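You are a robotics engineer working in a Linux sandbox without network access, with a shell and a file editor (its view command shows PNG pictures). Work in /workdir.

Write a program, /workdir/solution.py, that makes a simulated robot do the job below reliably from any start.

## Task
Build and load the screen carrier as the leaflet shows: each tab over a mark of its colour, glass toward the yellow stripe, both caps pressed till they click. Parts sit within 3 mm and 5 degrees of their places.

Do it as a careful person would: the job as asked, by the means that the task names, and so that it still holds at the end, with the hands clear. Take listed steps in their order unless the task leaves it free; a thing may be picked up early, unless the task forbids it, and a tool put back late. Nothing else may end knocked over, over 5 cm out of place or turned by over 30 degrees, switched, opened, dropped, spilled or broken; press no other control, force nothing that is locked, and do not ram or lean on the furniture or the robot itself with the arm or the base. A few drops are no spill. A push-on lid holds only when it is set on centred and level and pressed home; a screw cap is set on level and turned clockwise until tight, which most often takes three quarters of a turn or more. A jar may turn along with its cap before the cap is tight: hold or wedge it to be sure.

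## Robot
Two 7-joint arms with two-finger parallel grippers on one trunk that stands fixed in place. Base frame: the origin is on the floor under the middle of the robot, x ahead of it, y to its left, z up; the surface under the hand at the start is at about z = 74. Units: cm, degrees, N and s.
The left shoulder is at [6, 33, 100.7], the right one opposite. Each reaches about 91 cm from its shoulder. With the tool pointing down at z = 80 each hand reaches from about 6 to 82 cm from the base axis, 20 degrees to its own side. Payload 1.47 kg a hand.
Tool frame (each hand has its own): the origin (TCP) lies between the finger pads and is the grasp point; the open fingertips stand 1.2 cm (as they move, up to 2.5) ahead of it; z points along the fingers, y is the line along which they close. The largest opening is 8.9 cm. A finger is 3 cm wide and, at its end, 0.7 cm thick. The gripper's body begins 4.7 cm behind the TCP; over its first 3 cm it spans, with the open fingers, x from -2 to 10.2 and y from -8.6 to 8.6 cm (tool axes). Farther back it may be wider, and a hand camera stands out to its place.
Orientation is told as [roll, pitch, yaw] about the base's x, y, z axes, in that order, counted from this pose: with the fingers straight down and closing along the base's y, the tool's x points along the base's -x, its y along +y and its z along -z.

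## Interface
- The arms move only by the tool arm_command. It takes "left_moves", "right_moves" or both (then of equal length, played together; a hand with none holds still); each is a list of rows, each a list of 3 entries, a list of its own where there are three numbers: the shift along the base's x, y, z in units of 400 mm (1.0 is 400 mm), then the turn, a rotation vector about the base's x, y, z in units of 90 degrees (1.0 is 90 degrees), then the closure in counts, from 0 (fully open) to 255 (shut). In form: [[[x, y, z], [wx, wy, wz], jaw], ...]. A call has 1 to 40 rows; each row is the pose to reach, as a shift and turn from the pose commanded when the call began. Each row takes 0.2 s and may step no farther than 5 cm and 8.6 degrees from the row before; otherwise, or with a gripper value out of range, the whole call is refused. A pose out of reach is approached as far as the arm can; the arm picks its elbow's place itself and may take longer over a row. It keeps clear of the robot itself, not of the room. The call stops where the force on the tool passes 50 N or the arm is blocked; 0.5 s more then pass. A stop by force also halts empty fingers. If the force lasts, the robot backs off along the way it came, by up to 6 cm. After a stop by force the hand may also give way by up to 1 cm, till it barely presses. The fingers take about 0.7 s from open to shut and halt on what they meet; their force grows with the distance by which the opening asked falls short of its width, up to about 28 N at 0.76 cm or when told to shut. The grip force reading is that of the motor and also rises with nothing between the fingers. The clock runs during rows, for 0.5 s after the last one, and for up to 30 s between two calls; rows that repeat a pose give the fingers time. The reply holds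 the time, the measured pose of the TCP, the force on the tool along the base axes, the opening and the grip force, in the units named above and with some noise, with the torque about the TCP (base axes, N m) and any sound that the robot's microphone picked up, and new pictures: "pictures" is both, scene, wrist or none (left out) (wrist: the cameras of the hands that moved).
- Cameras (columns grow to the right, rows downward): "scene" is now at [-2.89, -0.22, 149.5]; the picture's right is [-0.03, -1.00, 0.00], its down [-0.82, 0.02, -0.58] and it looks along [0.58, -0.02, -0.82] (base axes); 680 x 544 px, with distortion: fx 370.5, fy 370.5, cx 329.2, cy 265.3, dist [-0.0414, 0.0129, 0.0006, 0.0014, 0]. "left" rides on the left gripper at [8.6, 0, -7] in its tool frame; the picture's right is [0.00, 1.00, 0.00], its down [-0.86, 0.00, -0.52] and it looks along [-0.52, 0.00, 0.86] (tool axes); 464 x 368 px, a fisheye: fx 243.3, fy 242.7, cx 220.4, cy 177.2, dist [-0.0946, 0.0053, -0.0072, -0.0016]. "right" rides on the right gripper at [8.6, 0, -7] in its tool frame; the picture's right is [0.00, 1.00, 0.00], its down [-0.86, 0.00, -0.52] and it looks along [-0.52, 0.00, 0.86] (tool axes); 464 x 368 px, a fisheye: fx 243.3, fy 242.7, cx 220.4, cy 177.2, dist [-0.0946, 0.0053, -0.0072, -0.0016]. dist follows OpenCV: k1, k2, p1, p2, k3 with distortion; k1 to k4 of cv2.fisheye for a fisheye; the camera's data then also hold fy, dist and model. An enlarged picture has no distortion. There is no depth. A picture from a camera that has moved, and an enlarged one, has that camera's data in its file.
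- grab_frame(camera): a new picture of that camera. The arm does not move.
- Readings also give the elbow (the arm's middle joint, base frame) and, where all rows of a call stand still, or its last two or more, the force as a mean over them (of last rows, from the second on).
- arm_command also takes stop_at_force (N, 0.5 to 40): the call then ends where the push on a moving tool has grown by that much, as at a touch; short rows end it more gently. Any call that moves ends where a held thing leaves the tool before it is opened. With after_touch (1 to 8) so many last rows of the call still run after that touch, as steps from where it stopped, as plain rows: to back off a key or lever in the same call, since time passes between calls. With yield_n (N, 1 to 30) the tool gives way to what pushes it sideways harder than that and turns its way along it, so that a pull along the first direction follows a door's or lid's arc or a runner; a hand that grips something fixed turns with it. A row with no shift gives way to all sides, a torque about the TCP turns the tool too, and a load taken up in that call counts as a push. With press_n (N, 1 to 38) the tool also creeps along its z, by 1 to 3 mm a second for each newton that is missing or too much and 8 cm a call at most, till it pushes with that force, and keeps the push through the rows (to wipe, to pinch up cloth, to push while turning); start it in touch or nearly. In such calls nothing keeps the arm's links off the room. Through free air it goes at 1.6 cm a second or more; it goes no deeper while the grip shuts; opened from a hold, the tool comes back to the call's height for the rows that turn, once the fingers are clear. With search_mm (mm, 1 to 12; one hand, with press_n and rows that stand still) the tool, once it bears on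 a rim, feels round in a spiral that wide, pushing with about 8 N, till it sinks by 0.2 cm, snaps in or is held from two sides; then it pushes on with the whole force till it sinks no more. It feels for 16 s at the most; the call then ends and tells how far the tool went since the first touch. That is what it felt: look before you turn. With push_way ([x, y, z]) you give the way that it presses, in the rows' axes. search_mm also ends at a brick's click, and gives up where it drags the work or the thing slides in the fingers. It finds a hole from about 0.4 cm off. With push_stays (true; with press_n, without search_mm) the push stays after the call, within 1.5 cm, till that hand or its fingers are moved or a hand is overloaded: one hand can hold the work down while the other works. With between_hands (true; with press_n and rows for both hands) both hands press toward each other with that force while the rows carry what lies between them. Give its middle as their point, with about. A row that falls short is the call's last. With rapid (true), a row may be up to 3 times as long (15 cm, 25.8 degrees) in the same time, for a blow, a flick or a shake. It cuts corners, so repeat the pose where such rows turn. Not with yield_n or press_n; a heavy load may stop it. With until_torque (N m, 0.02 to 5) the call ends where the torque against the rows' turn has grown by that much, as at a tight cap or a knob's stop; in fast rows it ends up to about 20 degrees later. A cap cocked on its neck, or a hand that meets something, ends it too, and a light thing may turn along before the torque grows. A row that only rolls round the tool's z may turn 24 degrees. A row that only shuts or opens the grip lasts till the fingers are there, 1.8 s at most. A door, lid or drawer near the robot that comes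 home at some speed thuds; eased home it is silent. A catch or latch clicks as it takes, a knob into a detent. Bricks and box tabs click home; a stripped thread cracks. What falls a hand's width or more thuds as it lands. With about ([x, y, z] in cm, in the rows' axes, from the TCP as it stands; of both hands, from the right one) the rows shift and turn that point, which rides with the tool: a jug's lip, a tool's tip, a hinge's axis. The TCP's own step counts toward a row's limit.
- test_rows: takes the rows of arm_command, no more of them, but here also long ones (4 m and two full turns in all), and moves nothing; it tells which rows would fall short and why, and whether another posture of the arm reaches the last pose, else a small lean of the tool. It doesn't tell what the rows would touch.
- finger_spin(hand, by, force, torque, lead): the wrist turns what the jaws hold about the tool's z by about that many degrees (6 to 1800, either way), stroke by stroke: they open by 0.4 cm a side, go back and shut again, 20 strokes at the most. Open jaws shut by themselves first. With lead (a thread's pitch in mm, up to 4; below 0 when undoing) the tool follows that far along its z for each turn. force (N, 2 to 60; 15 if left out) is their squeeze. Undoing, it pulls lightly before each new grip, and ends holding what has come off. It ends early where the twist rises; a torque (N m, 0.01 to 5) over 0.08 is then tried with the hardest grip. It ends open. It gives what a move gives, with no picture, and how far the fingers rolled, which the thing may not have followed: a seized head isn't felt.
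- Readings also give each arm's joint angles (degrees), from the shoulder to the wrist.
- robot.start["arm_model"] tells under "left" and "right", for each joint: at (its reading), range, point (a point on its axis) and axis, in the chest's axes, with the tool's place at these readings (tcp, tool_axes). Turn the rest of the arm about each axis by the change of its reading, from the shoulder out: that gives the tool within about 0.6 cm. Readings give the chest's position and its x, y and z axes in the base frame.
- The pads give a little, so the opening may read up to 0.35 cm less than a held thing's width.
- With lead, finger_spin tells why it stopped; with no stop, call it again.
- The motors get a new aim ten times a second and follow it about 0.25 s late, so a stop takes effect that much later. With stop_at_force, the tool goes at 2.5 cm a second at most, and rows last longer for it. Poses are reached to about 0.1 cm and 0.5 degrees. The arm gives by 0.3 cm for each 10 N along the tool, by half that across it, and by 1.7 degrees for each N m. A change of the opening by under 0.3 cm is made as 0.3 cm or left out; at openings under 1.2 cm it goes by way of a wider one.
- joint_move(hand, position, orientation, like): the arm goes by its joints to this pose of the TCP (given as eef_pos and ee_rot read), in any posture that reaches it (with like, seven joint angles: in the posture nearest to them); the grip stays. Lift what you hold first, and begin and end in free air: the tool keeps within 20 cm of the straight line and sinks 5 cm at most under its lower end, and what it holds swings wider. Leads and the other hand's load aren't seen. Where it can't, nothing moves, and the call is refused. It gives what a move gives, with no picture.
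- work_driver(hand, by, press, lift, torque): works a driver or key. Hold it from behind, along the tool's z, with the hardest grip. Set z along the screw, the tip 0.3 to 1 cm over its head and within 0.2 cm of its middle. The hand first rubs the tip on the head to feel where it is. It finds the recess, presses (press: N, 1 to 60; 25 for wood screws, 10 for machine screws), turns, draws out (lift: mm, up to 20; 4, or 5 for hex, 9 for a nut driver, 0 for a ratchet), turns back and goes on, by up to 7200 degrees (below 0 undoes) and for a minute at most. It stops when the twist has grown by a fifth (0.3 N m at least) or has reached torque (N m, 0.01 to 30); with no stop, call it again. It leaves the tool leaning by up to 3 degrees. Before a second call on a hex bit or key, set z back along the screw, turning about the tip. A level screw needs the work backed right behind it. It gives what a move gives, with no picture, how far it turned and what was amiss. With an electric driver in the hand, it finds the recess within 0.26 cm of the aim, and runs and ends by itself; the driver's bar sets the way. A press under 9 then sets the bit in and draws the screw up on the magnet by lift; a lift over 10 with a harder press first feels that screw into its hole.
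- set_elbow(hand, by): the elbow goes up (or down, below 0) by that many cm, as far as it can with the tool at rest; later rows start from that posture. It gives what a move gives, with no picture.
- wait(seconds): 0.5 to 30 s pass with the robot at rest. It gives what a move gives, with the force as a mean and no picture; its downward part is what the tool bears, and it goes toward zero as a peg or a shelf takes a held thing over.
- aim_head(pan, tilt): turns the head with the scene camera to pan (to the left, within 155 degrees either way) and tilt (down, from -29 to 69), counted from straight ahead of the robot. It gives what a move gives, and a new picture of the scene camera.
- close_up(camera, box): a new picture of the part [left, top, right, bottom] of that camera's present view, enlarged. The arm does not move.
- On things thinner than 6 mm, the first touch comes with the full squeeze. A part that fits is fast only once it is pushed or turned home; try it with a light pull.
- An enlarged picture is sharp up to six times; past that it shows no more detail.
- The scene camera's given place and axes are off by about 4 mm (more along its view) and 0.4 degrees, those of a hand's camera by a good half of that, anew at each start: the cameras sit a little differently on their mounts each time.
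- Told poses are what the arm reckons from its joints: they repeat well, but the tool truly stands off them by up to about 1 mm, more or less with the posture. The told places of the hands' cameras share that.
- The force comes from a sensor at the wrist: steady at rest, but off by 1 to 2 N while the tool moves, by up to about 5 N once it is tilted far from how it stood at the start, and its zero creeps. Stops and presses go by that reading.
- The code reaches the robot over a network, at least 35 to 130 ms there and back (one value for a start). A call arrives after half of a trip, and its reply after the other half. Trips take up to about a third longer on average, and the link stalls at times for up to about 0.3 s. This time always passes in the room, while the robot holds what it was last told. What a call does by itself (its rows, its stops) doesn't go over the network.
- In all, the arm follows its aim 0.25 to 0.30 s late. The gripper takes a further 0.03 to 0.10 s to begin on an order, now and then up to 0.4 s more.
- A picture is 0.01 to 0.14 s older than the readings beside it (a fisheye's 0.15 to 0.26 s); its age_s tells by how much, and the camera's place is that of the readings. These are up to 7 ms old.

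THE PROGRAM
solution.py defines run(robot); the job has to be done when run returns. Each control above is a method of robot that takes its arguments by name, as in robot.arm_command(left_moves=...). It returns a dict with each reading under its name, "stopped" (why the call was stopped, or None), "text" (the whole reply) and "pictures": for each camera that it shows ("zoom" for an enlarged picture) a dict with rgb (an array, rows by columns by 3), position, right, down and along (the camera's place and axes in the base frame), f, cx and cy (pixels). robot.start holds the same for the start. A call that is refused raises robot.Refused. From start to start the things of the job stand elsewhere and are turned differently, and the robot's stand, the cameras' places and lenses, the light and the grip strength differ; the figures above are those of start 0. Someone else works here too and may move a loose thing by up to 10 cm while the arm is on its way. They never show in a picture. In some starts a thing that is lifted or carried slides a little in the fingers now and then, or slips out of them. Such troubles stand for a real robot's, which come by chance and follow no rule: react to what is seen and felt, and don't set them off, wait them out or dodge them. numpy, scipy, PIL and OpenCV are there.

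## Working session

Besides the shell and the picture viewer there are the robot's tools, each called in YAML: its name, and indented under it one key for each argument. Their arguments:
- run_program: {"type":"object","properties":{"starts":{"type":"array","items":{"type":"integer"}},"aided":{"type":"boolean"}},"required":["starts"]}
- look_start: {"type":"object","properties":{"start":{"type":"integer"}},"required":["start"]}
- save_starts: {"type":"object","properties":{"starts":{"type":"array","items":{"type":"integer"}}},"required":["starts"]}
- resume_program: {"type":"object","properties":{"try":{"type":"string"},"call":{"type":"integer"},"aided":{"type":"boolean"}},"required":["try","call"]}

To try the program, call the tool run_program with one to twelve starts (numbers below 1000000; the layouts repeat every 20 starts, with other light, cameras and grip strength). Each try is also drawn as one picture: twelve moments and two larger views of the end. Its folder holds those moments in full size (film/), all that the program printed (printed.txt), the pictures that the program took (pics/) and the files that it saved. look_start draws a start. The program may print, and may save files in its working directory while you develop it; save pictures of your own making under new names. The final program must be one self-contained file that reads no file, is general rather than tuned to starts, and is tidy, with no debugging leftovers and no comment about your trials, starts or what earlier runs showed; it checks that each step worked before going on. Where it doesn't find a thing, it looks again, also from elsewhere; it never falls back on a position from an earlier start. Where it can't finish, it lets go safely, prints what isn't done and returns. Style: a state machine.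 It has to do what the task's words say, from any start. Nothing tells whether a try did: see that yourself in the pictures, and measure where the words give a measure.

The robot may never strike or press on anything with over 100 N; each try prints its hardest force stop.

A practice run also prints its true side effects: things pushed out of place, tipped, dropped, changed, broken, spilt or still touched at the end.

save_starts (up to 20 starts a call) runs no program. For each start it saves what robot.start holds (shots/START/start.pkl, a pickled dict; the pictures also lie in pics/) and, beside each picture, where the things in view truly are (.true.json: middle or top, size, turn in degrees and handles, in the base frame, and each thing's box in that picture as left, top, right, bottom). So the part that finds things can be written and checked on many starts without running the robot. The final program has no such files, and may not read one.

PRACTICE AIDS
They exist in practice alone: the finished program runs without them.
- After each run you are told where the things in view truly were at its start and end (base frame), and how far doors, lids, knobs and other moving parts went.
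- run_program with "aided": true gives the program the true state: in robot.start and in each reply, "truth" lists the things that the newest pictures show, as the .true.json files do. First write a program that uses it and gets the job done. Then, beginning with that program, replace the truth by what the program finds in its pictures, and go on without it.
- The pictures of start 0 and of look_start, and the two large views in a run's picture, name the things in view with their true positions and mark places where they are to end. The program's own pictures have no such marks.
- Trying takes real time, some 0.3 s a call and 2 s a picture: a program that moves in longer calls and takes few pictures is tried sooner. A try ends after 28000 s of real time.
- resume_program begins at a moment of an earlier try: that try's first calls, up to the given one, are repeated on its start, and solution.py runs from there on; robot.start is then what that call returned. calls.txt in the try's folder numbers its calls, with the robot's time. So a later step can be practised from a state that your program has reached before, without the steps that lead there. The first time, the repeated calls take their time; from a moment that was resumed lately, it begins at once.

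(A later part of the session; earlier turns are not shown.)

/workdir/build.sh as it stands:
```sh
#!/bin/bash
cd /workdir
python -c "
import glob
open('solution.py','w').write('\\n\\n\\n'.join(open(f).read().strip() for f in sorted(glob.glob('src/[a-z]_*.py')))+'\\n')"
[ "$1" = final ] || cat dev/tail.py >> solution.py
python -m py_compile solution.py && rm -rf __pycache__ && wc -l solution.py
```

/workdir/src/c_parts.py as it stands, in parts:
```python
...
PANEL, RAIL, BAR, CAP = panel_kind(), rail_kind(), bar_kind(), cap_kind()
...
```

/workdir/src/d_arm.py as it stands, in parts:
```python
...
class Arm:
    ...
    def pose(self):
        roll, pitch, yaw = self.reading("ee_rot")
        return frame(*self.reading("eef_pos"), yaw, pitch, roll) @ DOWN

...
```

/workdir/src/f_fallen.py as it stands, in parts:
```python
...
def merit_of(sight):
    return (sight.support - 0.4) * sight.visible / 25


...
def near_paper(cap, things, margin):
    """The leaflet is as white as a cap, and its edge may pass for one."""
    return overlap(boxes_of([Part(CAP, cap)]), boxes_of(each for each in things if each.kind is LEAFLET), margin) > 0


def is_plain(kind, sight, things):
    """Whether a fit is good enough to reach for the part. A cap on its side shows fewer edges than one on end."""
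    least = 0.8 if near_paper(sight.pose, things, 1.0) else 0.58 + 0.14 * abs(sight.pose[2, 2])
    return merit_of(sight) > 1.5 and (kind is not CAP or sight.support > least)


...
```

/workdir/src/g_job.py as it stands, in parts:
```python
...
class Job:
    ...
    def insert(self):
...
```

```bash
cd /workdir && cat src/g_job.py
```

```text
# ---------------------------------------------------------------- the job

VIEW_HEIGHT = TABLE + 15.2
OVER_A_HEAP = TABLE + 20.0
SAG = 2.5       # by so much a part may hang lower in the fingers than it was taken
STATIONS = [(0, 0, 90), (-10, 0, 90), (0, 10, 180), (0, -10, 180), (-10, 0, 270), (0, 0, 270)]
NUDGES = [(0.0, 0.0, 0.0), (0.0, 0.0, 0.0), (-0.2, 0.0, 0.0), (0.2, 0.0, 0.0), (0.0, 0.1, 0.0), (0.0, -0.1, 0.0),
          (0.0, 0.0, 0.5), (0.0, 0.0, -0.5), (0.2, 0.1, -0.5), (-0.2, -0.1, 0.5), (0.2, -0.1, -0.5), (-0.2, 0.1, 0.5),
          (0.0, 0.2, 0.0), (0.0, -0.2, 0.0), (0.4, 0.0, 0.0), (-0.4, 0.0, 0.0)]    # along, across, yaw


class Job:
    """The state machine. Each state is a method that returns the state to go on with."""

    def __init__(self, robot):
        self.link = Link(robot)
        self.arms = {hand: Arm(self.link, hand) for hand in SHOULDERS}
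        self.bench = Bench()
        self.scene_correction = np.eye(4)
        self.arm = self.part = self.seat = self.plan = self.lean = self.way = self.push = self.berth = None
        self.span, self.drag = 0.0, np.zeros(3)
        self.before, self.vacated = None, []    # the table's picture before a cap was taken, and that cap's pose
        self.failures, self.tried = Counter(), []
        self.random = np.random.default_rng(0)

    def run(self):
        state = self.find_base
        while state:
            try:
                state = state()
            except Dropped:
                state = self.recover
            except (Trouble, self.link.robot.Refused) as trouble:
                state = self.give_up(trouble)

    def again(self, state, reason, limit=4):
        """Goes back to a state, unless the same thing has gone wrong too often in this step."""
        self.failures[reason] += 1
        if self.failures[reason] > limit:
            raise Trouble(reason)
        return state

    def use(self, hand, clear=CLEAR_HEIGHT):
        self.arms[other(hand)].park(clear)
        self.arm = self.arms[hand]

    @property
    def load(self):
        return self.arm and self.arm.load

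    @property
    def meeting(self):
        """How far ahead a part is held up in the air: within easy reach, yet over the table."""
        return np.clip(self.bench.ahead, 48.0, 61.0)

    def check_hold(self):
        if self.arm.opening < self.span - 0.2 - 0.04 * self.span:
            raise Dropped

    # ------------------------------------------------------------ looking over the table

    def head_view(self, points, pieces=1):
        """A picture from the head, enlarged to these points."""
        view = Picture(self.link.call("aim_head", pan=0.0, tilt=48.0)["pictures"]["scene"])
        pixels = view.project(points)
        (left, top), (right, bottom) = np.clip([pixels.min(0), pixels.max(0)], 0, view.rgb.shape[1::-1])
        cuts = np.linspace(left + 4, right - 4, pieces + 1)
        boxes = [[int(start - 4), int(top), int(end + 4), int(bottom)] for start, end in zip(cuts, cuts[1:])]
        picture = stitched([self.link.call("close_up", camera="scene", box=each)["pictures"]["zoom"] for each in boxes])
        picture.pose = picture.pose @ self.scene_correction
        return picture

    def overview(self, clear=CLEAR_HEIGHT):
        """The whole table, with both arms out of the way."""
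        for arm in self.arms.values():
            arm.park(clear)
        return self.head_view([(30, 62, TABLE), (30, -62, TABLE), (105, 0, TABLE + 6)], 3)

    def views(self):
        """Pictures of the table: from the head, then from each hand at several places."""
        yield self.overview()
        if not self.load:
            for hand, shoulder in SHOULDERS.items():
                self.use(hand)
                for x, y in ((70, 0.9), (62, 1.5), (45, 1.2), (45, 0.3), (66, 0.2)):
                    place = np.array([x, y * shoulder[1], TABLE + 24])
                    tool = frame(*place, bearing(place - shoulder) + 180, 20.0) @ DOWN
                    self.arm.travel(within_reach(hand, tool), opening=FULL_OPENING)
                    yield self.arm.look()

    def look_round(self, place, first, scale):
        """Pictures of a place on the table from four sides."""
        place = np.array([*place[:2], TABLE + 3.0])
        self.use(min(SHOULDERS, key=lambda hand: norm(SHOULDERS[hand] - place)), OVER_A_HEAP)
        arm, pictures = self.arm, []
        for side in range(first, 360, 90):
            eye = place + scale * (15.0 * direction(bearing(place - SHOULDERS[arm.hand]) + side) + (0.0, 0.0, 26.0))
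            with suppress(Trouble):     # a view from where the hand gets to will do
                arm.travel(plan_view(arm.hand, eye, place, arm.pose, self.bench.obstacles()), FULL_OPENING, OVER_A_HEAP)
            pictures.append(arm.look())
        return pictures

    def find_base(self):
        for picture in self.views():
            if self.bench.find_base(picture, frame(*TABLE_MIDDLE), (30, 45), range(0, 360, 3)):
                return self.calibrate if not self.bench.built and not self.load else self.align
        raise Trouble("the base is not to be seen")

    def calibrate(self):
        """Each hand sees the base from several sides, which tells how the cameras sit on their mounts."""
        bench = self.bench
        for hand, shoulder in SHOULDERS.items():
            self.use(hand)
            middle, sights = frame(*bench.base[:2, 3], VIEW_HEIGHT, bearing(bench.base[:3, 3] - shoulder)), []
            for out, aside, roll in STATIONS:
                tool = middle @ frame(out, aside, 0.0, roll) @ frame(x=3.0) @ DOWN
                self.arm.travel(within_reach(hand, tool, 63.0), opening=FULL_OPENING)
                sights.append(look_for(self.arm.look(), BASE.patches, BASE.edges, bench.base, 3.0, range(-4, 5),
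                                       (0.5, 0.5, 0.3, 2.0, 0.5, 0.5)))
            solution = all(sights) and hand_eye([each.matches[0] for each in sights], levelled(sights[-1].pose, TABLE))
            if not solution:
                return self.again(self.find_base, "the hands do not see the base where it should be")
            bench.base, correction = solution
            self.arm.camera_correction = self.arm.camera_correction @ correction
        return self.arrange

    def arrange(self):
        """Lines the head's camera up with the hands, and decides whether the base must come nearer."""
        bench, picture = self.bench, self.overview()
        seen = look_for(picture, BASE.patches, BASE.edges, bench.base, 3.5, range(-3, 4), FROM_AFAR, 0.3)
        if not seen:
            return self.again(self.find_base, "the head does not see the base where it should be")
        correction = inverse(picture.pose) @ bench.base @ inverse(seen.pose) @ picture.pose
        self.scene_correction, picture.pose = self.scene_correction @ correction, picture.pose @ correction
        bench.take_stock(picture)
        self.drag = plan_drag(bench.holder, bench.screens()) if bench.screens() else np.zeros(3)
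        parts = [Part(part.kind, shifted(part.pose, self.drag * part.kind.is_screen)) for part in bench.loose]
        self.berth = plan_berth(picture, bench.base, parts, bench.todo)
        return self.choose

    def survey(self):
        """Looks for the parts that the next step needs. One that is nowhere to be seen may have fallen over."""
        bench, kind = self.bench, self.seat.kind
        for picture in self.views():
            bench.take_stock(picture)
            if bench.missing(kind) <= 0:
                return self.choose
        self.part = next((part for part in bench.vacant if part.kind is kind), Part(kind, frame(*TABLE_MIDDLE)))
        bench.loose.append(self.part)
        bench.vacant.clear()
        return self.again(self.recover, f"a {kind.name} is not to be seen")

    # ------------------------------------------------------------ taking a part

    def choose(self):
        """Picks the part, the hand and the grip for the leaflet's next step."""
        bench = self.bench
        if not bench.todo:
            return self.finish
        self.seat, kind = bench.todo[0], bench.todo[0].kind
        parts = [part for part in bench.loose if part.kind is kind]
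        if self.drag.any():
            self.part, self.plan = plan_drag_grip(bench.screens())
        elif bench.missing(kind) > 0:
            return self.survey
        elif not bench.built:
            self.part, self.seat, self.plan = plan_first_panel(parts, bench.todo[:2], bench.base, self.berth)
        else:
            seats = [Part(kind, bench.base @ step.pose) for step in bench.todo if step.kind is kind]
            things = bench.fixtures() + bench.loose if kind in (BAR, CAP) else ()
            self.part, _, self.plan = plan_kind(parts, seats, things, bench.standing_screens())[0]
        if self.plan.cost >= IMPOSSIBLE:
            return self.recover
        if kind is CAP:
            self.before, self.vacated = self.overview(), [self.part.pose]
        self.use(self.plan.hand)
        return self.find_screen if self.part.kind.is_screen else self.find_part

    def afresh(self, reason):
        """Goes for a part again. If that has not helped twice, it may no longer stand as it should."""
        if self.failures[reason] >= 2 and not self.drag.any():
            return self.again(self.recover, reason, 6)
        if self.part.kind.is_screen:
            self.bench.find_holder(self.overview())
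        return self.again(self.choose, reason, 6)

    def view_from(self, tool):
        return within_reach(self.arm.hand, raised(tool, max(0.0, VIEW_HEIGHT - tool[2, 3])))

    def beside(self, tool):
        """A screen is seen from beside its plane, where its tab shows its face."""
        aside = tool[:3, 1] * np.sign(tool[:3, 1] @ (SHOULDERS[self.arm.hand] - tool[:3, 3]))
        return shifted(tool, 6 * aside - 3 * tool[:3, 0])

    def find_part(self):
        self.arm.travel(self.view_from(self.part.pose @ self.plan.grip), opening=FULL_OPENING)
        self.lean, before, reason = np.zeros(3), self.part.pose, f"the {self.part.kind.name} is not where it was seen"
        if not self.bench.follow_part(self.arm.look(), self.part):
            self.bench.forget(self.part)
            return self.again(self.survey, reason, 6)
        moved = mismatch(self.part.kind, before, self.part.pose) > 1.8
        return self.again(self.choose, reason, 6) if moved else self.grasp

    def find_screen(self):
        view = self.view_from(self.beside(self.part.pose @ self.plan.grip))
        self.arm.travel(view, opening=self.part.kind.openings[0])
        self.lean = self.bench.follow_screen(self.arm.look(), self.part)
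        return self.afresh(f"the {self.part.kind.name} is not where it was seen") if self.lean is None else self.grasp

    def grasp(self):
        arm, kind = self.arm, self.part.kind
        tool = self.part.pose @ self.plan.grip
        above = within_reach(arm.hand, raised(shifted(tool, self.lean), self.plan.depth + 1.0))
        arm.grip(kind.openings[0])
        arm.travel(above)
        arm.settle(above)
        blocked = arm.feel(shifted(tool, self.lean), force=6.0)
        if blocked and kind.is_screen:      # narrower and over the slot, the fingers pass a leaning neighbour
            arm.grip(0.8, by=(0.0, 0.0, 0.1) - self.lean)
            blocked, self.lean = arm.feel(tool, force=6.0), np.zeros(3)
        if not blocked:
            arm.grip(0.0, by=-self.lean)
        if blocked or not arm.pinches(kind.size[1]):
            arm.grip(kind.openings[0])
            arm.move(above)
            return self.afresh(f"the fingers miss the {kind.name}")
        if self.drag.any():
            return self.drag_holder
        x, _, z, _, pitch, _ = unframe(inverse(arm.pose) @ tool)
        arm.load, self.span = Part(kind, frame(x, 0.0, z, pitch=pitch) @ inverse(self.plan.seat_grip)), kind.size[1]
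        arm.move(within_reach(arm.hand, raised(arm.aim, 2.0)), pace=0.7, rest=0)
        return self.align

    def drag_holder(self):
        """Draws the holder nearer by its nearest screen, so that the farthest comes within reach."""
        arm, start = self.arm, self.arm.pose
        arm.feel(shifted(arm.aim, self.drag), force=14.0, pace=0.4)
        moved = (arm.pose - start)[:3, 3] * (1, 1, 0)
        arm.grip(self.part.kind.openings[0], by=(arm.pose - arm.aim)[:3, 3])
        arm.move(raised(arm.aim, 5.0), pace=1.0, rest=0)
        self.bench.place_holder(shifted(self.bench.holder, moved))
        self.drag = np.zeros(3)
        return self.choose

    # ------------------------------------------------------------ setting it in

    def align(self):
        """Holds the part over its seat, and sees both in one picture."""
        arm, bench, kind = self.arm, self.bench, self.seat.kind
        height = kind.entry + HOVER + {CAP: 2.0, RAIL: 5.0 * bench.panels_lean}.get(kind, 0.0)
        view = raised(bench.base @ self.seat.pose @ inverse(arm.load.pose), height)
        if kind is BAR:
            view = shifted(view, 3.5 * view[:3, 1])
        arm.travel(within_reach(arm.hand, raised(view, SAG)))
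        self.check_hold()
        if arm.move(within_reach(arm.hand, view), pace=0.5, stop_at_force=4.5):
            return self.again(self.inspect, f"the {kind.name} slides in the fingers")
        picture = arm.look()
        before, arm.load.pose = arm.load.pose, see_load(picture, kind, arm.pose, arm.load.pose)
        if mismatch(kind, before, arm.load.pose) > 1.0:
            return self.again(self.inspect, f"the {kind.name} slides in the fingers")
        picture = picture.behind(boxes_of([arm.load], arm.pose))
        if not bench.follow_base(picture, bench.base):
            return self.again(self.find_base, "the carrier is not where it was seen")
        self.way = bench.way_in(picture, self.seat)
        return self.insert

    def insert(self):
        arm, kind, target = self.arm, self.seat.kind, self.way[-1]
        reason = f"the {kind.name} does not go in"
        along, across, yaw = NUDGES[self.failures[reason] % len(NUDGES)]
        nudge = target @ frame(along, across, 0.0, yaw) @ inverse(target)
        above, *way, home = [nudge @ pose @ inverse(arm.load.pose) for pose in self.way]
        arm.move(above, pace=1.5)
        arm.settle(above)
        arm.feel(*way, raised(home, -0.3), force=4.5 if kind.is_screen else 10.0, pace=0.35)
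        if kind.is_screen:
            self.ease_in(way, home)
        if kind is CAP and 0.4 < (arm.pose - home)[2, 3] < 1.5:
            arm.move(arm.aim, press_n=10.0, search_mm=4.0, push_way=[0.0, 0.0, -1.0])
        if (arm.pose - home)[2, 3] < 0.2 + 0.3 * kind.entry:
            return self.slide_base if kind is PANEL and distance(self.bench.base, self.berth) > 2.0 else self.release
        arm.move(raised(arm.aim, (above - arm.aim)[2, 3]), pace=1.0)
        doubtful = self.failures[reason] % 4 == 2
        reassess = self.gauge if kind is CAP else self.inspect
        return self.again(reassess if doubtful else self.align, reason, 2 * len(NUDGES))

    def ease_in(self, way, home):
        """Goes on with a screen that has only met the wall of its slot early, or rubs in both slots."""
        arm, along = self.arm, self.way[-1][:3, 0]
        if 4.0 < (arm.pose - home)[2, 3] < 5.4:
            foot = arm.load.pose @ frame(z=-arm.load.kind.size[2])
            early = np.clip(((arm.pose - way[1]) @ foot)[:3, 3] @ along, -0.35, 0.0) * along
            rest = [shifted(pose, early) for pose in way[2:]]
            arm.feel(*rest, shifted(raised(home, -0.3), early / 2), force=4.5, pace=0.35)
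        short = (arm.pose - home)[2, 3]
        if 1.0 < short < 4.0:
            arm.feel(raised(arm.aim, -short), force=9.0)

    def gauge(self):
        """Touches the bar with the cap, to feel how far it has slid down between the fingers."""
        arm = self.arm
        inward = -3.5 * np.sign(self.seat.pose[0, 3]) * self.bench.base[:3, 0]
        on_bar = shifted(self.way[-1], inward) @ inverse(arm.load.pose)
        arm.move(raised(arm.aim, 1.0), raised(on_bar, (arm.aim - on_bar)[2, 3] + 1.0), pace=1.0)
        if arm.feel(raised(on_bar, -1.0), force=3.0, pace=0.2):
            arm.load.pose = inverse(raised(on_bar, (arm.pose - on_bar)[2, 3])) @ on_bar @ arm.load.pose
        return self.align

    def slide_base(self):
        """Draws the base to its berth by the panel in its groove; step by step, for a steady pull jams it."""
        arm, bench, start = self.arm, self.bench, self.arm.pose
        slide = (self.berth - bench.base)[:3, 3]
        with suppress(Dropped):
            for pose in glide(start, shifted(start, slide + 0.3 * unit(slide)), 0.5):
                if arm.move(raised(pose, 0.1), rest=0) or norm(arm.force) > 14.0:
                    break
        moved = (arm.pose - start)[:3, 3] * (1, 1, 0) - 0.15 * unit(slide)
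        arm.move(shifted(start, moved))
        bench.base, self.way = shifted(bench.base, moved), [shifted(pose, moved) for pose in self.way]
        return self.release

    def release(self):
        arm, kind, u = self.arm, self.seat.kind, self.seat.pose[0, 3]
        beside_rail = kind.is_screen and abs(u) > SLOTS[-2] + 1.0
        away = -0.2 * np.sign(u) * beside_rail * self.bench.base[:3, 0]
        self.part.pose, arm.load = self.way[-1], None
        arm.grip(kind.openings[1], by=(arm.pose - arm.aim)[:3, 3] + away)
        arm.move(within_reach(arm.hand, raised(arm.aim, kind.depth + 1.0)), pace=1.0, rest=0)
        return self.check

    def check(self):
        """Sees from above that the part sits in its place."""
        arm, bench, kind = self.arm, self.bench, self.seat.kind
        view = raised(arm.aim, 3.0)
        if kind.is_screen or kind is RAIL:
            arm.travel(self.view_from(self.beside(view)))
        else:
            arm.travel(self.view_from(view), FULL_OPENING)
        return self.secure if bench.sits(arm.look(), self.seat) else self.recover

    def secure(self):
        """A cap is pushed down its pin with the shut fingertips till it clicks."""
        if self.seat.kind is not CAP or "snap" in self.link.sounds:
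            return self.tick_off
        hand, tool = plan_press(self.part.pose, self.arm.hand, self.arm.pose)
        self.use(hand)
        arm = self.arm
        arm.travel(raised(tool, 1.0), opening=0.0)
        arm.feel(raised(tool, -0.6), force=6.0)
        for _ in range(9):
            deeper = shifted(arm.aim, (*(tool - arm.pose)[:2, 3], -0.5))
            if "snap" in self.link.sounds or arm.force[2] > 42.0 or arm.move(deeper, pace=0.3, rest=0):
                break
        arm.move(raised(tool, 1.0), pace=0.7, rest=0)
        return self.check if "snap" in self.link.sounds else self.again(self.check, "the cap does not click", 3)

    def tick_off(self):
        self.bench.fill(self.seat, self.part)
        self.failures, self.tried, self.link.sounds = Counter(), [], []
        return self.choose

    # ------------------------------------------------------------ getting a part back

    def recover(self):
        """Looks from all sides for a part that has left the fingers or does not sit as it should."""
        bench, part, kind = self.bench, self.part, self.part.kind
        expected = [part.pose, bench.base @ self.seat.pose]
        bounced = self.load and distance(self.arm.pose @ self.load.pose, expected[1]) > 3.0
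        if self.load:
            expected.insert(0, self.arm.pose @ self.load.pose)
            self.arm.load = None
        pictures, searched, place, things = [], list(self.vacated), expected[0], bench.surroundings(part)
        scale, on_the_spot = (0.55, int(not bounced)) if kind is CAP else (1.0, 2)
        for attempt in range(6):
            if attempt >= on_the_spot:
                picture = self.overview(OVER_A_HEAP)
                place = spot(picture, self.before, kind, expected, things, searched[-3:], self.random)
            searched.append(place)
            pictures = pictures[-4:] + self.look_round(place[:3, 3], 45 - 45 * (attempt % 2), scale)
            sight = locate(pictures, kind, [place, *expected], things, self.random, 24.0 * scale ** 2)
            if not sight or sight.support < SURE or merit_of(sight) < 0.8:
                continue
            if bench.is_seated(laid_flat(kind, sight.pose), self.seat):
                part.pose = sight.pose
                return self.secure
            if is_plain(kind, sight, things):
                part.pose = laid_flat(kind, sight.pose)
                if kind is CAP and stands_free(part, things):
                    part.pose = levelled(part.pose, TABLE + kind.rest)
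                    return self.again(self.choose, "the cap cannot be put on")
                return self.again(self.salvage, f"the {kind.name} cannot be taken up again", 10)
        bench.forget(part)
        return self.again(self.survey, f"the {kind.name} is lost from sight", 1)

    def salvage(self):
        """Takes the part up as it lies, and draws it clear."""
        part, kind, things = self.part, self.part.kind, self.bench.surroundings(self.part)
        goal = self.bench.goal(self.seat)
        hand, grip = plan_salvage(goal, part.pose, boxes_of(things), self.tried)
        worth = grip.costs + 2.5 * len(self.tried) - 5.0
        self.push = kind is not CAP and plan_push(goal, part, things, self.tried, worth)
        if self.push:
            return self.push_free
        if grip.costs >= IMPOSSIBLE:
            raise Trouble(f"the {kind.name} lies out of reach")
        tool, self.span = part.pose @ grip.tools, grip.spans
        self.tried.append(tool)
        arm = self.approach(hand, tool @ frame(z=-5.0), grip.openings)
        if self.take(arm, tool, grip):
            arm.load = Part(kind, pinched(kind, inverse(arm.pose) @ part.pose, self.span))
            if any(self.draw_out(ways_out(arm, self.span, things)[choice]) for choice in (0, 3, 6, 9)):
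                self.tried = []
                return self.stand_cap if kind is CAP else self.inspect
            part.pose, arm.load = arm.pose @ arm.load.pose, None
        arm.grip(grip.openings)
        arm.feel(arm.aim @ frame(z=-5.0), force=9.0)
        return self.recover

    def approach(self, hand, tool, opening):
        """Brings a hand to a pose near the fallen part, which may stand higher than all else."""
        clear = max(CLEAR_HEIGHT, corners_of(boxes_of([self.part]))[:, 2].max() + 2.0)
        self.use(hand, clear)
        self.arm.travel(tool, opening, clear)
        return self.arm

    def draw_out(self, shifts):
        """Tells whether the load came all the way without catching on something."""
        for shift in shifts:
            if self.arm.feel(shifted(self.arm.aim, shift), force=7.0):
                self.arm.move(shifted(self.arm.aim, -0.5 * unit(shift)))
                return False
        return True

    def push_free(self):
        """The fingers push the part along its length, out of the place that hems it in."""
        push, self.tried = self.push, [self.push.tool]
        on_table = corners_of(boxes_of([self.part]))[:, 2].max() < TABLE + BASE_SIZE[2]
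        arm = self.approach(push.hand, raised(push.tool, 4.0), push.opening)
        arm.settle(arm.aim)
        if arm.feel(raised(push.tool, -1.0 if on_table else -0.4), force=3.5, pace=0.3) and not on_table:
            arm.move(raised(arm.aim, 0.1), rest=0)
        start = arm.pose
        if (start - push.tool)[2, 3] < 1.0:
            arm.feel(shifted(arm.aim, push.shift + unit(push.shift)), force=7.0 if on_table else 2.0, pace=0.3)
            self.part.pose = shifted(self.part.pose, (arm.pose - start)[:3, 3])
        arm.feel(shifted(arm.aim, -0.6 * unit(push.shift)), raised(arm.aim, 3.0), force=9.0)
        self.bench.find_base(self.overview(OVER_A_HEAP), self.bench.base, 6.0, range(-15, 16, 3))
        return self.recover

    def stand_cap(self):
        """A cap is set down on the table, as upright as the grip allows, to be taken afresh."""
        self.set_down(righting(inverse(self.load.pose)[None])[0][0])
        return self.recover

    @staticmethod
    def take(arm, tool, grip):
        """Feels its way in along the fingers and shuts them. Tells whether they hold the part."""
        arm.settle(arm.aim)
        growth = fingertip(grip.spans) - fingertip(grip.openings)
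        touched = arm.feel(tool @ frame(z=1.5 * growth), force=3.5, pace=0.4)
        short = (tool - arm.pose)[:3, 3] @ tool[:3, 2]
        if short > 0.7:
            return False
        arm.grip(0.0, by=-tool[:3, 2] * growth * (0.7 if touched else 1.0))
        return arm.pinches(grip.spans, 0.9)

    def inspect(self):
        """Shows the part to the head from both sides, to see how it sits between the fingers."""
        arm, kind, views = self.arm, self.part.kind, []
        tools = [frame(self.meeting, 0.3 * SHOULDERS[arm.hand][1], MEETING_HEIGHT, yaw) @ DOWN for yaw in (-90, 90)]
        for tool in sorted(tools, key=lambda tool: abs(posture(arm.hand, tool)[2] - arm.roll)):
            arm.travel(arm.lifted(tool, CLEAR_HEIGHT))
            self.check_hold()
            room = [(pose, low - 3.0, high + 3.0) for pose, low, high in boxes_of([arm.load], arm.pose)]
            picture = self.head_view(corners_of(room))
            views.append(clues_in_hand(picture, arm.pose, self.span, self.bench.surroundings(self.part)))
        if not arm.pinches(self.span):
            arm.load.pose = see_wedged(views, arm.load, self.random)
            return self.hand_over
        sights = likeliest_flip(views, arm.load)
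        least = max(0.4, 0.75 * max(sight.support for sight in sights))
        seen = [sight.pose for sight in sights if sight.support > least] or [arm.load.pose]
        held = pinched(kind, halfway(seen[0], seen[-1]), self.span)
        holds = np.array([held @ frame(yaw=turn) for turn in kind.turns])
        goal = self.bench.goal(self.seat)
        costs = goal.directly(arm.hand, inverse(holds))
        arm.load.pose = holds[costs.argmin()]
        return self.align if costs.min() < goal.least_cost + HANDOVER else self.hand_over

    def hand_over(self):
        """The other hand takes the part by a better grip."""
        giver, taker, kind = self.arm, self.arms[other(self.arm.hand)], self.part.kind
        grip, pose = plan_handover(self.bench.goal(self.seat), giver.hand, giver.load, self.span, self.meeting)
        if grip.costs >= IMPOSSIBLE:
            raise Trouble(f"the {kind.name} cannot be turned the right way")
        giver.travel(pose @ inverse(giver.load.pose))
        tool = giver.pose @ giver.load.pose @ grip.tools
        taker.travel(tool @ frame(z=-12.0), grip.openings)
        self.check_hold()
        if self.take(taker, tool, grip):
            taker.load = Part(kind, pinched(kind, inverse(taker.pose) @ giver.pose @ giver.load.pose, grip.spans))
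            giver.load, self.arm, free, opening, self.span = None, taker, giver, self.span + 2.0, grip.spans
        else:
            free, opening = taker, grip.openings
        free.grip(opening)
        free.move(free.aim @ frame(z=-12.0), pace=1.5)
        free.park()
        return self.again(self.inspect, f"the hands cannot pass the {kind.name} on", 8)

    # ------------------------------------------------------------ the end

    def set_down(self, attitude):
        """Lays the load on a free spot of the table, with the tool in this attitude."""
        arm = self.arm
        tool = plan_set_down(arm, attitude, self.bench.surroundings(self.part)[1:], self.bench.ahead)
        arm.travel(raised(tool, SAG + 0.5))
        arm.feel(raised(tool, -1.0), force=3.0, pace=0.12)
        self.part.pose, arm.load = arm.pose @ arm.load.pose, None
        arm.grip(self.span + 2.0)
        arm.move(arm.aim @ frame(z=-5.0), pace=1.0)

    def give_up(self, trouble):
        """Lets go safely and tells what is left to do."""
        print(f"Stopped because {trouble}. Not done:", ", ".join(step.kind.name for step in self.bench.todo))
        with suppress(Trouble, Dropped, self.link.robot.Refused):
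            if self.load:
                self.set_down(DOWN)
        for arm in self.arms.values():
            with suppress(Trouble, Dropped, self.link.robot.Refused):
                arm.park(OVER_A_HEAP)

    def finish(self):
        for arm in self.arms.values():
            arm.park()
        print("The carrier is built and loaded.")


def run(robot):
    Job(robot).run()
```

```bash
cd /workdir && cat dev/capset.py && cat dev/resume.sh && cat dev/tally.sh && cat dev/lg.sh && cat dev/tail.py
```

```text
"""All cap cases with the true place and tilt, where known."""
import sys; sys.path.insert(0,'/workdir/dev')
from caps2 import *
def old(run,n,truth,tilt):
    d=load(f'/workdir/runs/{run}/case{n}.pkl'); b=d['bench']; part=Part(CAP,d['part'][1])
    return dict(name=f'{run[:3]}_{run[9:]}:{n}',pictures=d['pictures'],things=b.surroundings(part),expected=[d['last_seen'],part.pose,b.base@d['seat'][1]],truth=truth and np.array(truth),tilt=tilt)
POS=[('032_start40',1,(52.6,-43.2,75.1),90),('032_start40',2,(52.6,-43.2,75.1),90),('033_start40',2,(48.2,-47.6,75.1),90),('033_start40',3,(48.2,-47.6,75.1),90),
 ('033_start40',4,(43.3,-44.9,74.8),180),('033_start40',5,(45.6,-48.1,75.1),90),('033_start40',6,(49.3,38.1,74.8),0),('033_start40',7,(48.5,34.9,74.8),180),('033_start40',8,(43.8,33.5,74.8),0),
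 ('041_start74',2,(65.6,-45.7,74.8),180),('041_start74',7,(81.8,-41.8,74.8),180),('041_start74',10,(76.7,-45.7,74.8),0),('041_start88',2,(58.5,-11.8,74.8),0),('041_start88',3,(69.5,39.2,74.8),0),
 ('042_start74',2,(65.4,-44.5,75.1),90),('042_start74',3,(72.2,-43.6,74.8),0),('047_start112',1,(58,2.3,85.2),0),('047_start112',2,(58,2.3,85.2),0),('047_start112',5,(58,2.3,85.2),0),
 ('052_start1011',1,(54.3,-32.8,74.8),0),('052_start1011',2,(63,-45.5,74.8),0),('052_start1012',2,(57.2,2.4,85.2),0),('053_start1024',1,(40.7,-45.7,74.8),0),('061_start1051',2,(54.4,-32.8,74.8),0)]
NEG=[('032_start40',n) for n in (3,4,6,8,9,14)]+[('041_start75',n) for n in (3,4,5,6)]+[('041_start76',n) for n in (3,4,5,6)]+[('041_start91',n) for n in (5,6,7,8,9,10,12)]+[('044_start111',n) for n in (9,10)]+[('044_start112',n) for n in (3,4,5,6)]+[('047_start112',n) for n in (3,4)]
def all_cases():
    new=[dict(c,tilt=90) for c in new_cases() if c['name'][5:] in ('300','314','355','369','412','466','350','394','408','467','524')]
    return new+[old(*p) for p in POS]+[old(r,n,None,None) for r,n in NEG]
def job(k):
    c=CASES[k]
    s=mod.locate(c['pictures'],CAP,c['expected'],c['things'],np.random.default_rng(SEED),24*.55**2)
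    if not s: return c['name']+' none',None
    mid=carry(s.pose,(0,0,-.85)); tilt=np.degrees(np.arccos(np.clip(s.pose[2,2],-1,1)))
    t='NEG' if c['truth'] is None else f"err {norm(mid-c['truth']):.2f} tilt {tilt:.0f}/{c['tilt']} {'WRONG' if abs(tilt-c['tilt'])>20 or norm(mid-c['truth'])>0.8 else ''}"
    t+=' ACCEPT'*bool(is_plain(CAP,s,c['things']))+' paper '+''.join(str(int(near_paper(s.pose,c['things'],m))) for m in (0,1,2,3))+f" flat {np.degrees(np.arccos(np.clip(laid_flat(CAP,s.pose)[2,2],-1,1))):.0f}"
    return f"{c['name']:14s} sup {s.support:.2f} vis {s.visible:3d} merit {merit_of(s):5.2f} {mid.round(1)} {s.pose[:3,2].round(2)} {t}",s.pose
if __name__=='__main__':
    import multiprocessing as mp
    SEED=int(sys.argv[1]); CASES=all_cases(); ims=[]
    if len(sys.argv)>2: CASES=CASES[eval('np.s_['+sys.argv[2]+']')]
    cv2.setNumThreads(1)
    with mp.get_context('fork').Pool(2) as p:
        for c,(line,pose) in zip(CASES,p.imap(job,range(len(CASES)))):
            print(line,flush=True)
            if pose is not None and len(ims)<64: ims+=[tile(q,pose) for q in c['pictures'][-4:]]
    grid(ims,8)
#!/bin/bash
# resume.sh RUN STEP [extra.py]: builds solution.py to go on from that saved state; prints the call
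cd /workdir; ./build.sh >/dev/null
echo "RESUME = '$(base64 -w0 runs/$1/state$2.pkl)'" >> solution.py
[ -n "$3" ] && cat $3 >> solution.py
grep "STATE $2 " runs/$1/log.txt
#!/bin/bash
# tally.sh RUNPREFIX: one line a start
for d in /workdir/runs/$1*; do echo -n "$(basename $d | sed s/start//): "; awk '
/^STATE/{printf "|%s", $2} /INJECT/{printf " I"} /left the tool/{printf " DROP"} /^recover/{printf " r"} /^salvage/{printf " s"} /^inspect/{printf " i"} /^hand_over/{printf " H"} /^push_free/{printf " P"} /^gauge/{printf " g"} /^(right_cap|stand_cap)/{printf " U"}
/^survey/{printf " sv"} /^find_base/{if (NR>5) printf " fb"} /STUCK/{printf " x"} /      grip /{printf "%s", $3} /fingers miss/{printf " miss"} /not where/{printf " nw"} /slides in/{printf " sl"} /not click/{printf " nc"} /^GIVE/{printf " %s", $0} /^finish/{printf " DONE"}' $d/log.txt | sed 's/\(|[0-9]*\)\(|[0-9]*\)*\(|[0-9]*\)/\3/g'; echo; done
#!/bin/bash
# lg.sh RUN FROMREGEX LINES [excluderegex]: the log from there on
awk -v s="$2" '$0~s{on=1} on' /workdir/runs/$1/log.txt | sed 's/ M \[[^]]*\]//; s/-0\.00/0/g; s/0\.00/0/g; s/J\[[^]]*\]//; s/{.stop_at_force.: \([0-9.]*\)}/saf\1/; s/(\(left\|right\) hand)//; s/force changed.*/STOP/; s/ t[0-9]* / /; s/  */ /g' | grep -v "aim_head\|held truth\|search\|set_elbow\| o 8.88 *$\|${4:-zzzz}" | cut -c1-140 | head -$3

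STATES_DEV = "find_base calibrate survey choose find_part find_screen grasp align insert secure release check finish slide_base slide_holder arrange recover drag_holder press_top inspect salvage hand_over stand_cap push_free gauge".split()

# ======================= development logging
import sys as _sys, time as _time, os as _os, pickle as _pickle
_LOG = open("log.txt", "w")
_S = {"n": 0, "pic": 0, "job": None, "truth": None, "k": 0}
def L(*a):
    _LOG.write(" ".join(str(x) for x in a) + "\n"); _LOG.flush()
def F(v, n=2):
    return "[" + " ".join(f"{x:.{n}f}" for x in np.ravel(v)) + "]"
_call = Link.call
def call(self, control, **a):
    try: r = _call(self, control, **a)
    except self.robot.Refused as e:
        L("    REFUSED", control, str(e)[:300]); raise
    _S["n"] += 1
    if r.get("pictures"): _S["pic"] = _S["n"]
    hand = next((h for h in SHOULDERS if f"{h}_moves" in a), None)
    if hand:
        g = lambda k: r[f"{hand}_{k}"]
        extra = {k: v for k, v in a.items() if not k.endswith("_moves")}
        snd = [l for l in r["text"].split("\n") if any(w in l.lower() for w in ("sound", "click", "thud", "heard", "micro", "search", "felt", "touch", "sank"))]
        L(f"    #{_S['n']} t{r['time']:.0f} {hand[0]} n{len(a[hand+'_moves'])}", F(g("eef_pos")), F(g("ee_rot"), 1), "F", F(g("wrist_force"), 1), "M", F(g("moment")), "o", g("opening"), ("J" + F(g("joint angles"), 0)) if len(a[hand+'_moves']) > 9 or "out of reach" in r["text"] else "", "OOR" * ("out of reach" in r["text"]), extra or "", (r["stopped"] or "").replace("stopped in ","").replace("the force on the tool","force")[:70], snd or "")
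    elif control not in ("grab_frame", "close_up"):
        L(f"    #{_S['n']} {control}", a, r.get("stopped") or "", *([f"t{r['time']:.0f}", F(r[a['hand']+'_eef_pos']), "J" + F(r[a['hand']+'_joint angles'], 0)] if "hand" in a else []))
    if r.get("pictures") and r.get("truth"):
        _S["truth"] = r["truth"]; _S.setdefault("all", {})[_S["n"]] = r["truth"]
        j = _S["job"]
        if j is not None and j.load:
            k = j.seat.kind; p = j.arm.pose @ j.load.pose
            t = truth_near(k, p)
            if t: L("      held truth: rel", F(t[0]), "yaw", f"{t[1]:.1f}", "tilt", t[2], f"own {np.degrees(np.arccos(np.clip(p[2,2],-1,1))):.0f}")
    return r
Link.call = call
_NAMES = {"base": ("carrier base", 90, -0.8), "side panel": ("ribbed", 270, 3.3), "cross rail": ("notched", 0, 0.7), "keeper bar": ("keeper", 90, 0.5), "cap": ("cap", 0, 0.85), "screen holder": ("screen holder", 0, -1.1)}
for _c, _h in TAB_HEIGHTS.items(): _NAMES[f"{_c} screen"] = (_c, 180, (7.4 - _h) / 2)
def truth_near(kind, pose):
    name, dyaw, dz = _NAMES[kind.name]
    c = carry(pose, (0, 0, -dz))
    T = [t for t in _S["truth"] or [] if name in t["name"]]
    if not T: return None
    t = min(T, key=lambda t: np.linalg.norm(t["centre"] - c))
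    return pose[:3, :3].T @ (t["centre"] - c), (t["yaw"] + dyaw - heading(pose) + 90) % 180 - 90, t["tilt"]
_KINDS = [BASE, HOLDER, PANEL, RAIL, BAR, CAP, *SCREENS.values()]
_fit = fit
def fit(pictures, edges, guess, freedom, reach=0.4, **kw):
    picture = pictures[0]
    r = _fit(pictures, edges, guess, freedom, reach, **kw)
    if _S.get("quiet"): return r
    kind = next((k for k in _KINDS if k.edges is edges or k.__dict__.get('contour') is edges), None)
    t = kind and truth_near(kind, r.pose)
    _S["k"] += 1
    L(f"      fit{_S['k']} pic{_S['pic']} {kind.name if kind else 'group'} sup {r.support:.2f} of {r.visible} moved", F(unframe(inverse(guess) @ r.pose)), "at", F(unframe(r.pose)[:4]), f"truth {F(t[0])} {t[1]:.1f} tilt {t[2]}" if t else "")
    _pickle.dump(dict(pic=_S["pic"], cam=picture.pose, focal=picture.focal, centre=picture.centre, fisheye=picture.fisheye, blockers=list(picture.blockers), edges=edges, guess=guess, pose=r.pose, freedom=freedom, reach=reach, shape=picture.rgb.shape), _FITS); _FITS.flush()
    return r
_FITS = open("fits.pkl", "wb")
_see_load = see_load
def see_load(picture, kind, tool, held):
    _S["quiet"] = True; r = _see_load(picture, kind, tool, held); _S["quiet"] = False
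    t = truth_near(kind, tool @ r)
    L("      load moved", F(unframe(inverse(held) @ r)), f"truth {F(t[0])} {t[1]:.1f} tilt {t[2]}" if t else "")
    return r
_see_panel = Bench.see_panel
def see_panel(self, picture, seat):
    _S["quiet"] = True; r = _see_panel(self, picture, seat); _S["quiet"] = False
    t = truth_near(PANEL, r.pose)
    L(f"      panel sup {r.support:.2f} of {r.visible} off", F(unframe(inverse(self.base @ seat.pose) @ r.pose)[:2]), f"truth {F(t[0])} tilt {t[2]}" if t else "")
    return r
Bench.see_panel = see_panel
_search = search
def search(picture, patches, centre, *a, **kw):
    t0 = _time.process_time()
    r = _search(picture, patches, centre, *a, **kw)
    kind = next((k for k in _KINDS if k.patches is patches), None)
    L(f"      search pic{_S['pic']} {kind.name if kind else 'group'} {_time.process_time()-t0:.1f}s", *[f"{s:.2f}{F(unframe(p)[[0,1,3]],1)}" for s, p in r])
    return r
def _wrap_state(name):
    f = getattr(Job, name)
    def g(self):
        _S["job"] = self
        L(name, self.bench.todo[0].kind.name if self.bench.todo else "", f"step {len(self.bench.built)}")
        r = f(self)
        if name == "choose" and self.plan is not None: L("      plan", self.plan.hand, f"{self.plan.cost:.1f}", F(unframe(self.plan.grip @ DOWN), 1), F(unframe(self.plan.seat_grip @ DOWN), 1))
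        if name == "calibrate": L("      cameras", *[F(unframe(a.camera_correction)) for a in self.arms.values()], F(unframe(self.bench.base)))
        if name == 'arrange': L('      slide', F((self.berth - self.bench.base)[:3, 3]), 'drag', F(self.drag))
        if name == "inspect" and self.load:
            t = truth_near(self.load.kind, self.arm.pose @ self.load.pose); L("      in hand", F(unframe(inverse(self.load.pose) @ DOWN), 1), "truth", t and F(t[0]), t and f"{t[1]:.1f}", "->", r.__name__)
        if name == "insert": L("      short", "ok" if r.__name__ in ("release", "slide_base") else "STUCK")
        return r
    g.__name__ = name; setattr(Job, name, g)
import inspect as _inspect
for _n in STATES_DEV:
    if hasattr(Job, _n): _wrap_state(_n)
_again = Job.again
def again(self, state, reason, *a, **k):
    L("!! AGAIN", reason)
    return _again(self, state, reason, *a, **k)
Job.again = again



def _quiet(f):
    def g(*a, **k):
        q = _S.get("quiet"); _S["quiet"] = True
        try: return f(*a, **k)
        finally: _S["quiet"] = q
    return g
_facing = _quiet(facing)
def facing(picture, panel):
    r = _facing(picture, panel); L("      facing", F(unframe(inverse(panel) @ r))); return r
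_locate = _quiet(locate)
def locate(pictures, kind, expected, things, *a):
    r = _locate(pictures, kind, expected, things, *a)
    _S["case"] = _S.get("case", 0) + 1
    j = _S["job"]; b = j.bench; P = lambda parts: [(p.kind.name, p.pose) for p in parts]
    _pickle.dump(dict(pictures=[_plain(p) for p in pictures], head=None, base=b.base, holder=b.holder, rack=b.rack, leaflet=b.leaflet, built=P(b.built), todo=P(b.todo),
                      loose=P([p for p in b.loose if p is not j.part]), part=P([j.part])[0], seat=P([j.seat])[0], last_seen=expected[0], found=r and r.pose,
                      truth={k: v for k, v in _S.get("all", {}).items() if k > _S["n"] - 40}), open(f"case{_S['case']}.pkl", "wb"))
    t = r and truth_near(kind, r.pose)
    L(f"      locate case{_S['case']}", r and f"sup {r.support:.2f} of {r.visible} at {F(unframe(r.pose), 1)}", t and f"truth {F(t[0])} tilt {t[2]} own {np.degrees(np.arccos(np.clip(r.pose[2,2],-1,1))):.0f}")
    return r
_clues_in_hand = clues_in_hand
def clues_in_hand(picture, tool, span, things):
    j = _S["job"]; _S["hand"] = _S.get("hand", 0) + 1
    d = dict(picture=_plain(picture), kind=j.load.kind.name, held=j.load.pose, tool=tool, span=span, things=[(p.kind.name, p.pose) for p in things], found=[j.load.pose], truth=_S["truth"])
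    _pickle.dump(d, open(f"hand{_S['hand']}.pkl", "wb"))
    c = _clues_in_hand(picture, tool, span, things); c.dev = _S["hand"], d
    return c
_see_in_hand = _quiet(see_in_hand)
def see_in_hand(clues, load):
    r = _see_in_hand(clues, load); n, d = clues.dev; d["found"] = [s.pose for s in r]
    _pickle.dump(d, open(f"hand{n}.pkl", "wb"))
    L(f"      hand{n}", *[f"{s.support:.2f}/{s.visible}" for s in r], "moved", F(unframe(inverse(load.pose) @ r[0].pose), 1))
    return r
_see_wedged = _quiet(see_wedged)
def see_wedged(clues, load, random):
    r = _see_wedged(clues, load, random); L("      WEDGED", F(unframe(inverse(load.pose) @ r), 1)); return r
_plan_salvage, _plan_handover = plan_salvage, plan_handover
def plan_salvage(goal, pose, *a):
    h, g = _plan_salvage(goal, pose, *a)
    if pose is not _S["job"].part.pose: return h, g
    L("      grip", h, f"c{g.costs:.1f} span {g.spans} ov {overlap(g.sweep(pose, (0, 2, 5)), a[0]):.1f} tip", F((g.tools @ (0, 0, 2.5, 1))[:3], 1), "dir", F(g.tools[:3, 2], 1), "at", F((pose @ g.tools)[:3, 3]), F((pose @ g.tools)[:3, 2], 1))
    return h, g
def plan_handover(goal, hand, load, span, *a):
    g, X = _plan_handover(goal, hand, load, span, *a)
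    _pickle.dump((goal.kind.name, goal.pose, goal.obstacles, hand, load.pose, span, a), open(f"pass{_S['n']}.pkl", "wb"))
    L("      pass", f"c{g.costs:.1f} tip", F((g.tools @ (0, 0, 2.5, 1))[:3], 1), "dir", F(g.tools[:3, 2], 1), "A", F((X @ inverse(load.pose))[:3, 2], 1), "B", F((X @ g.tools)[:3, 3]), F((X @ g.tools)[:3, 2], 1))
    return g, X
_plan_push = plan_push
def plan_push(*a):
    s = _plan_push(*a)
    if s: L("      shove", s.hand, f"c{s.cost:.1f}", F(unframe(s.tool @ DOWN), 1), F(s.shift, 0))
    return s
_take = Job.take
def take(arm, tool, grip):
    r = _take(arm, tool, grip); j = _S["job"]
    if not r:
        L("      MISS")
        if j.load: j.head_view(tool[:3, 3] + np.array([(0, -14, -8), (0, 14, 18)]))
    return r
Job.take = staticmethod(take)
_ways_out = ways_out
def ways_out(*a):
    w = _ways_out(*a); L("      shove ways", *[F(x[0], 0) for x in w[:12:3]]); return w
def _plain(p): return dict(rgb=p.rgb.astype(np.uint8), focal=p.focal, centre=p.centre, fisheye=p.fisheye, pose=p.pose, blockers=list(p.blockers))
_give_up = Job.give_up
def give_up(self, trouble):
    L("GIVE UP", trouble)
    return _give_up(self, trouble)
Job.give_up = give_up

# ---- injected drops
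DROP_STEPS = lambda rng: []
STOP_AFTER = 99
SEED = 0
TUMBLE = []
OVER = None
_newcomers = newcomers
def newcomers(picture, before, things):
    r = _newcomers(picture, before, things); L("      newcomers", *[F(p[:3, 3], 1) for p in r])
    _pickle.dump((_plain(picture), _plain(before), [(p.kind.name, p.pose) for p in things]), open(f"new{_S['n']}.pkl", "wb"))
    return r
_travel, _init, _choose = Arm.travel, Job.__init__, Job.choose
def init(self, robot):
    _init(self, robot)
    _S["rng"] = np.random.default_rng(int(abs(sum(robot.start["left_eef_pos"]) * 1000 + sum(robot.start["right_eef_pos"]) * 37)) + sum(int(p["rgb"][::9, ::9].sum()) for p in robot.start["pictures"].values()) + SEED)
    _S["drops"] = list(DROP_STEPS(_S["rng"])); L("drops", _S["drops"])
Job.__init__ = init
Job.choose = lambda self: None if len(self.bench.built) >= STOP_AFTER else _choose(self)
def travel(self, tool, opening=None, clear=CLEAR_HEIGHT):
    j = _S["job"]
    if self.load and len(j.bench.built) in _S["drops"] and distance(tool, self.pose) > 5:
        _S["drops"].remove(len(j.bench.built))
        poses = self.route(tool, clear)
        if TUMBLE: poses = steps([self.aim, raised(self.aim, 5), raised(self.aim, 8) @ frame(pitch=TUMBLE[0]), raised(self.aim, -1) @ frame(pitch=TUMBLE[0])], 3); TUMBLE.append(TUMBLE.pop(0)); poses += poses[-1:] * 3
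        k = int(_S["rng"].integers(3, max(4, min(len(poses) - 2, 22))))
        if OVER:
            at = (getattr(j.bench, OVER[0]) @ frame(*_S["rng"].uniform(-1, 1, 2) * OVER[1]))[:3, 3]
            goal = self.aim @ frame(pitch=_S["rng"].choice([0, 25, 40]) * np.sign((self.aim[:3, 0] * (1, 1, 0)) @ (self.aim[:3, 3] - SHOULDERS[self.hand]) + 1e-6)); goal[:3, 3] = at[0], at[1], TABLE + OVER[2]
            _travel(self, goal); poses = [goal] * 5
        if TUMBLE or OVER: k = len(poses) - 2
        rows = []
        for i, p in enumerate(poses[:k + 2]):
            turn = Rotation.from_matrix(p[:3, :3] @ self.aim[:3, :3].T).as_rotvec(degrees=True)
            rows.append([((p[:3, 3] - self.aim[:3, 3]) / 40).tolist(), (turn / 90).tolist(), SHUT if i < k else int(255 * (1 - (self.opening + 1.0) / 8.89))])
        L("INJECT drop at row", k, "of", len(poses))
        self.link.call("arm_command", **{f"{self.hand}_moves": rows})
        self.jaw, self.aim = rows[-1][2], self.pose
        raise Dropped
    return _travel(self, tool, opening, clear)
Arm.travel = travel


# ---- saved states, for resuming
import io as _io, base64 as _b64
_NAMED = {k.name: k for k in _KINDS + [RACK, LEAFLET]}
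class _P(_pickle.Pickler):
    def persistent_id(self, o): return ("kind", o.name) if isinstance(o, Kind) else ("part", o.kind.name, o.pose) if isinstance(o, Part) else None
class _U(_pickle.Unpickler):
    def persistent_load(self, p): return _NAMED[p[1]] if p[0] == "kind" else Part(_NAMED[p[1]], p[2])
_choose2 = Job.choose
def choose(self):
    f = f"state{len(self.bench.built)}.pkl"
    if not _os.path.exists(f):
        _P(open(f, "wb")).dump(dict(n=_S["n"], bench=vars(self.bench), scene=self.scene_correction, drag=self.drag, berth=self.berth, arms={h: (a.jaw, a.aim, a.camera_correction) for h, a in self.arms.items()}))
        L("STATE", len(self.bench.built), "call", _S["n"])
    return _choose2(self)
Job.choose = choose
RESUME = None
_find_base = Job.find_base
def find_base(self):
    global RESUME
    if not RESUME: return _find_base(self)
    d = _U(_io.BytesIO(_b64.b64decode(RESUME))).load(); RESUME = None
    vars(self.bench).update(d["bench"]); self.scene_correction, self.drag = d["scene"], d["drag"]; _S["n"] = d["n"]; _S["job"] = self; self.berth = d.get("berth", self.bench.base)
    for h, a in self.arms.items(): a.jaw, a.aim, a.camera_correction = d["arms"][h]
    if not DROPPED: return self.choose
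    name, pose, last, _S["n"] = DROPPED
    self.seat = self.bench.todo[0]; self.part = min((p for p in self.bench.loose if p.kind.name == name), key=lambda p: distance(p.pose, np.array(pose)))
    self.part.pose = np.array(last)
    for a in self.arms.values(): a.aim = a.pose; a.set_jaw(a.opening)
    self.arm = self.arms["right"]
    return self.recover
DROPPED = None
Job.find_base = find_base
```

```bash
cd /workdir && python - <<'E'
import sys; sys.path.insert(0,'dev')
p='src/f_fallen.py'; s=open(p).read()
old='''    least = 0.8 if near_paper(sight.pose, things, 1.0) else 0.58 + 0.14 * abs(sight.pose[2, 2])
    return merit_of(sight) > 1.5 and (kind is not CAP or sight.support > least)
'''
new='''    if kind is CAP and near_paper(sight.pose, things, 1.0):
        return merit_of(sight) > 2.5 and sight.support > 0.8
    return merit_of(sight) > 1.5 and (kind is not CAP or sight.support > 0.58 + 0.14 * abs(sight.pose[2, 2]))
'''
assert old in s; open(p,'w').write(s.replace(old,new))
E
./build.sh final && time python dev/capset.py 1 2>&1 | cut -c1-140 | awk '{print}' | grep -v "paper 0000" | head -40
```

```text
2638 solution.py
Still running in the background as job /tmp/bash_jobs.1000/d6415f2ff4e5 (pid 20939).
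```

```bash
ls /tmp/bash_jobs.1000/d6415f2ff4e5; cat /tmp/bash_jobs.1000/d6415f2ff4e5/stdout; cat /tmp/bash_jobs.1000/d6415f2ff4e5/stderr; ps aux | grep capset | head
```

```text
pid
stderr
stdout
waiter
2638 solution.py
agent    21086  0.0  0.0   4320  2684 ?        S    02:04   0:00 grep capset
```

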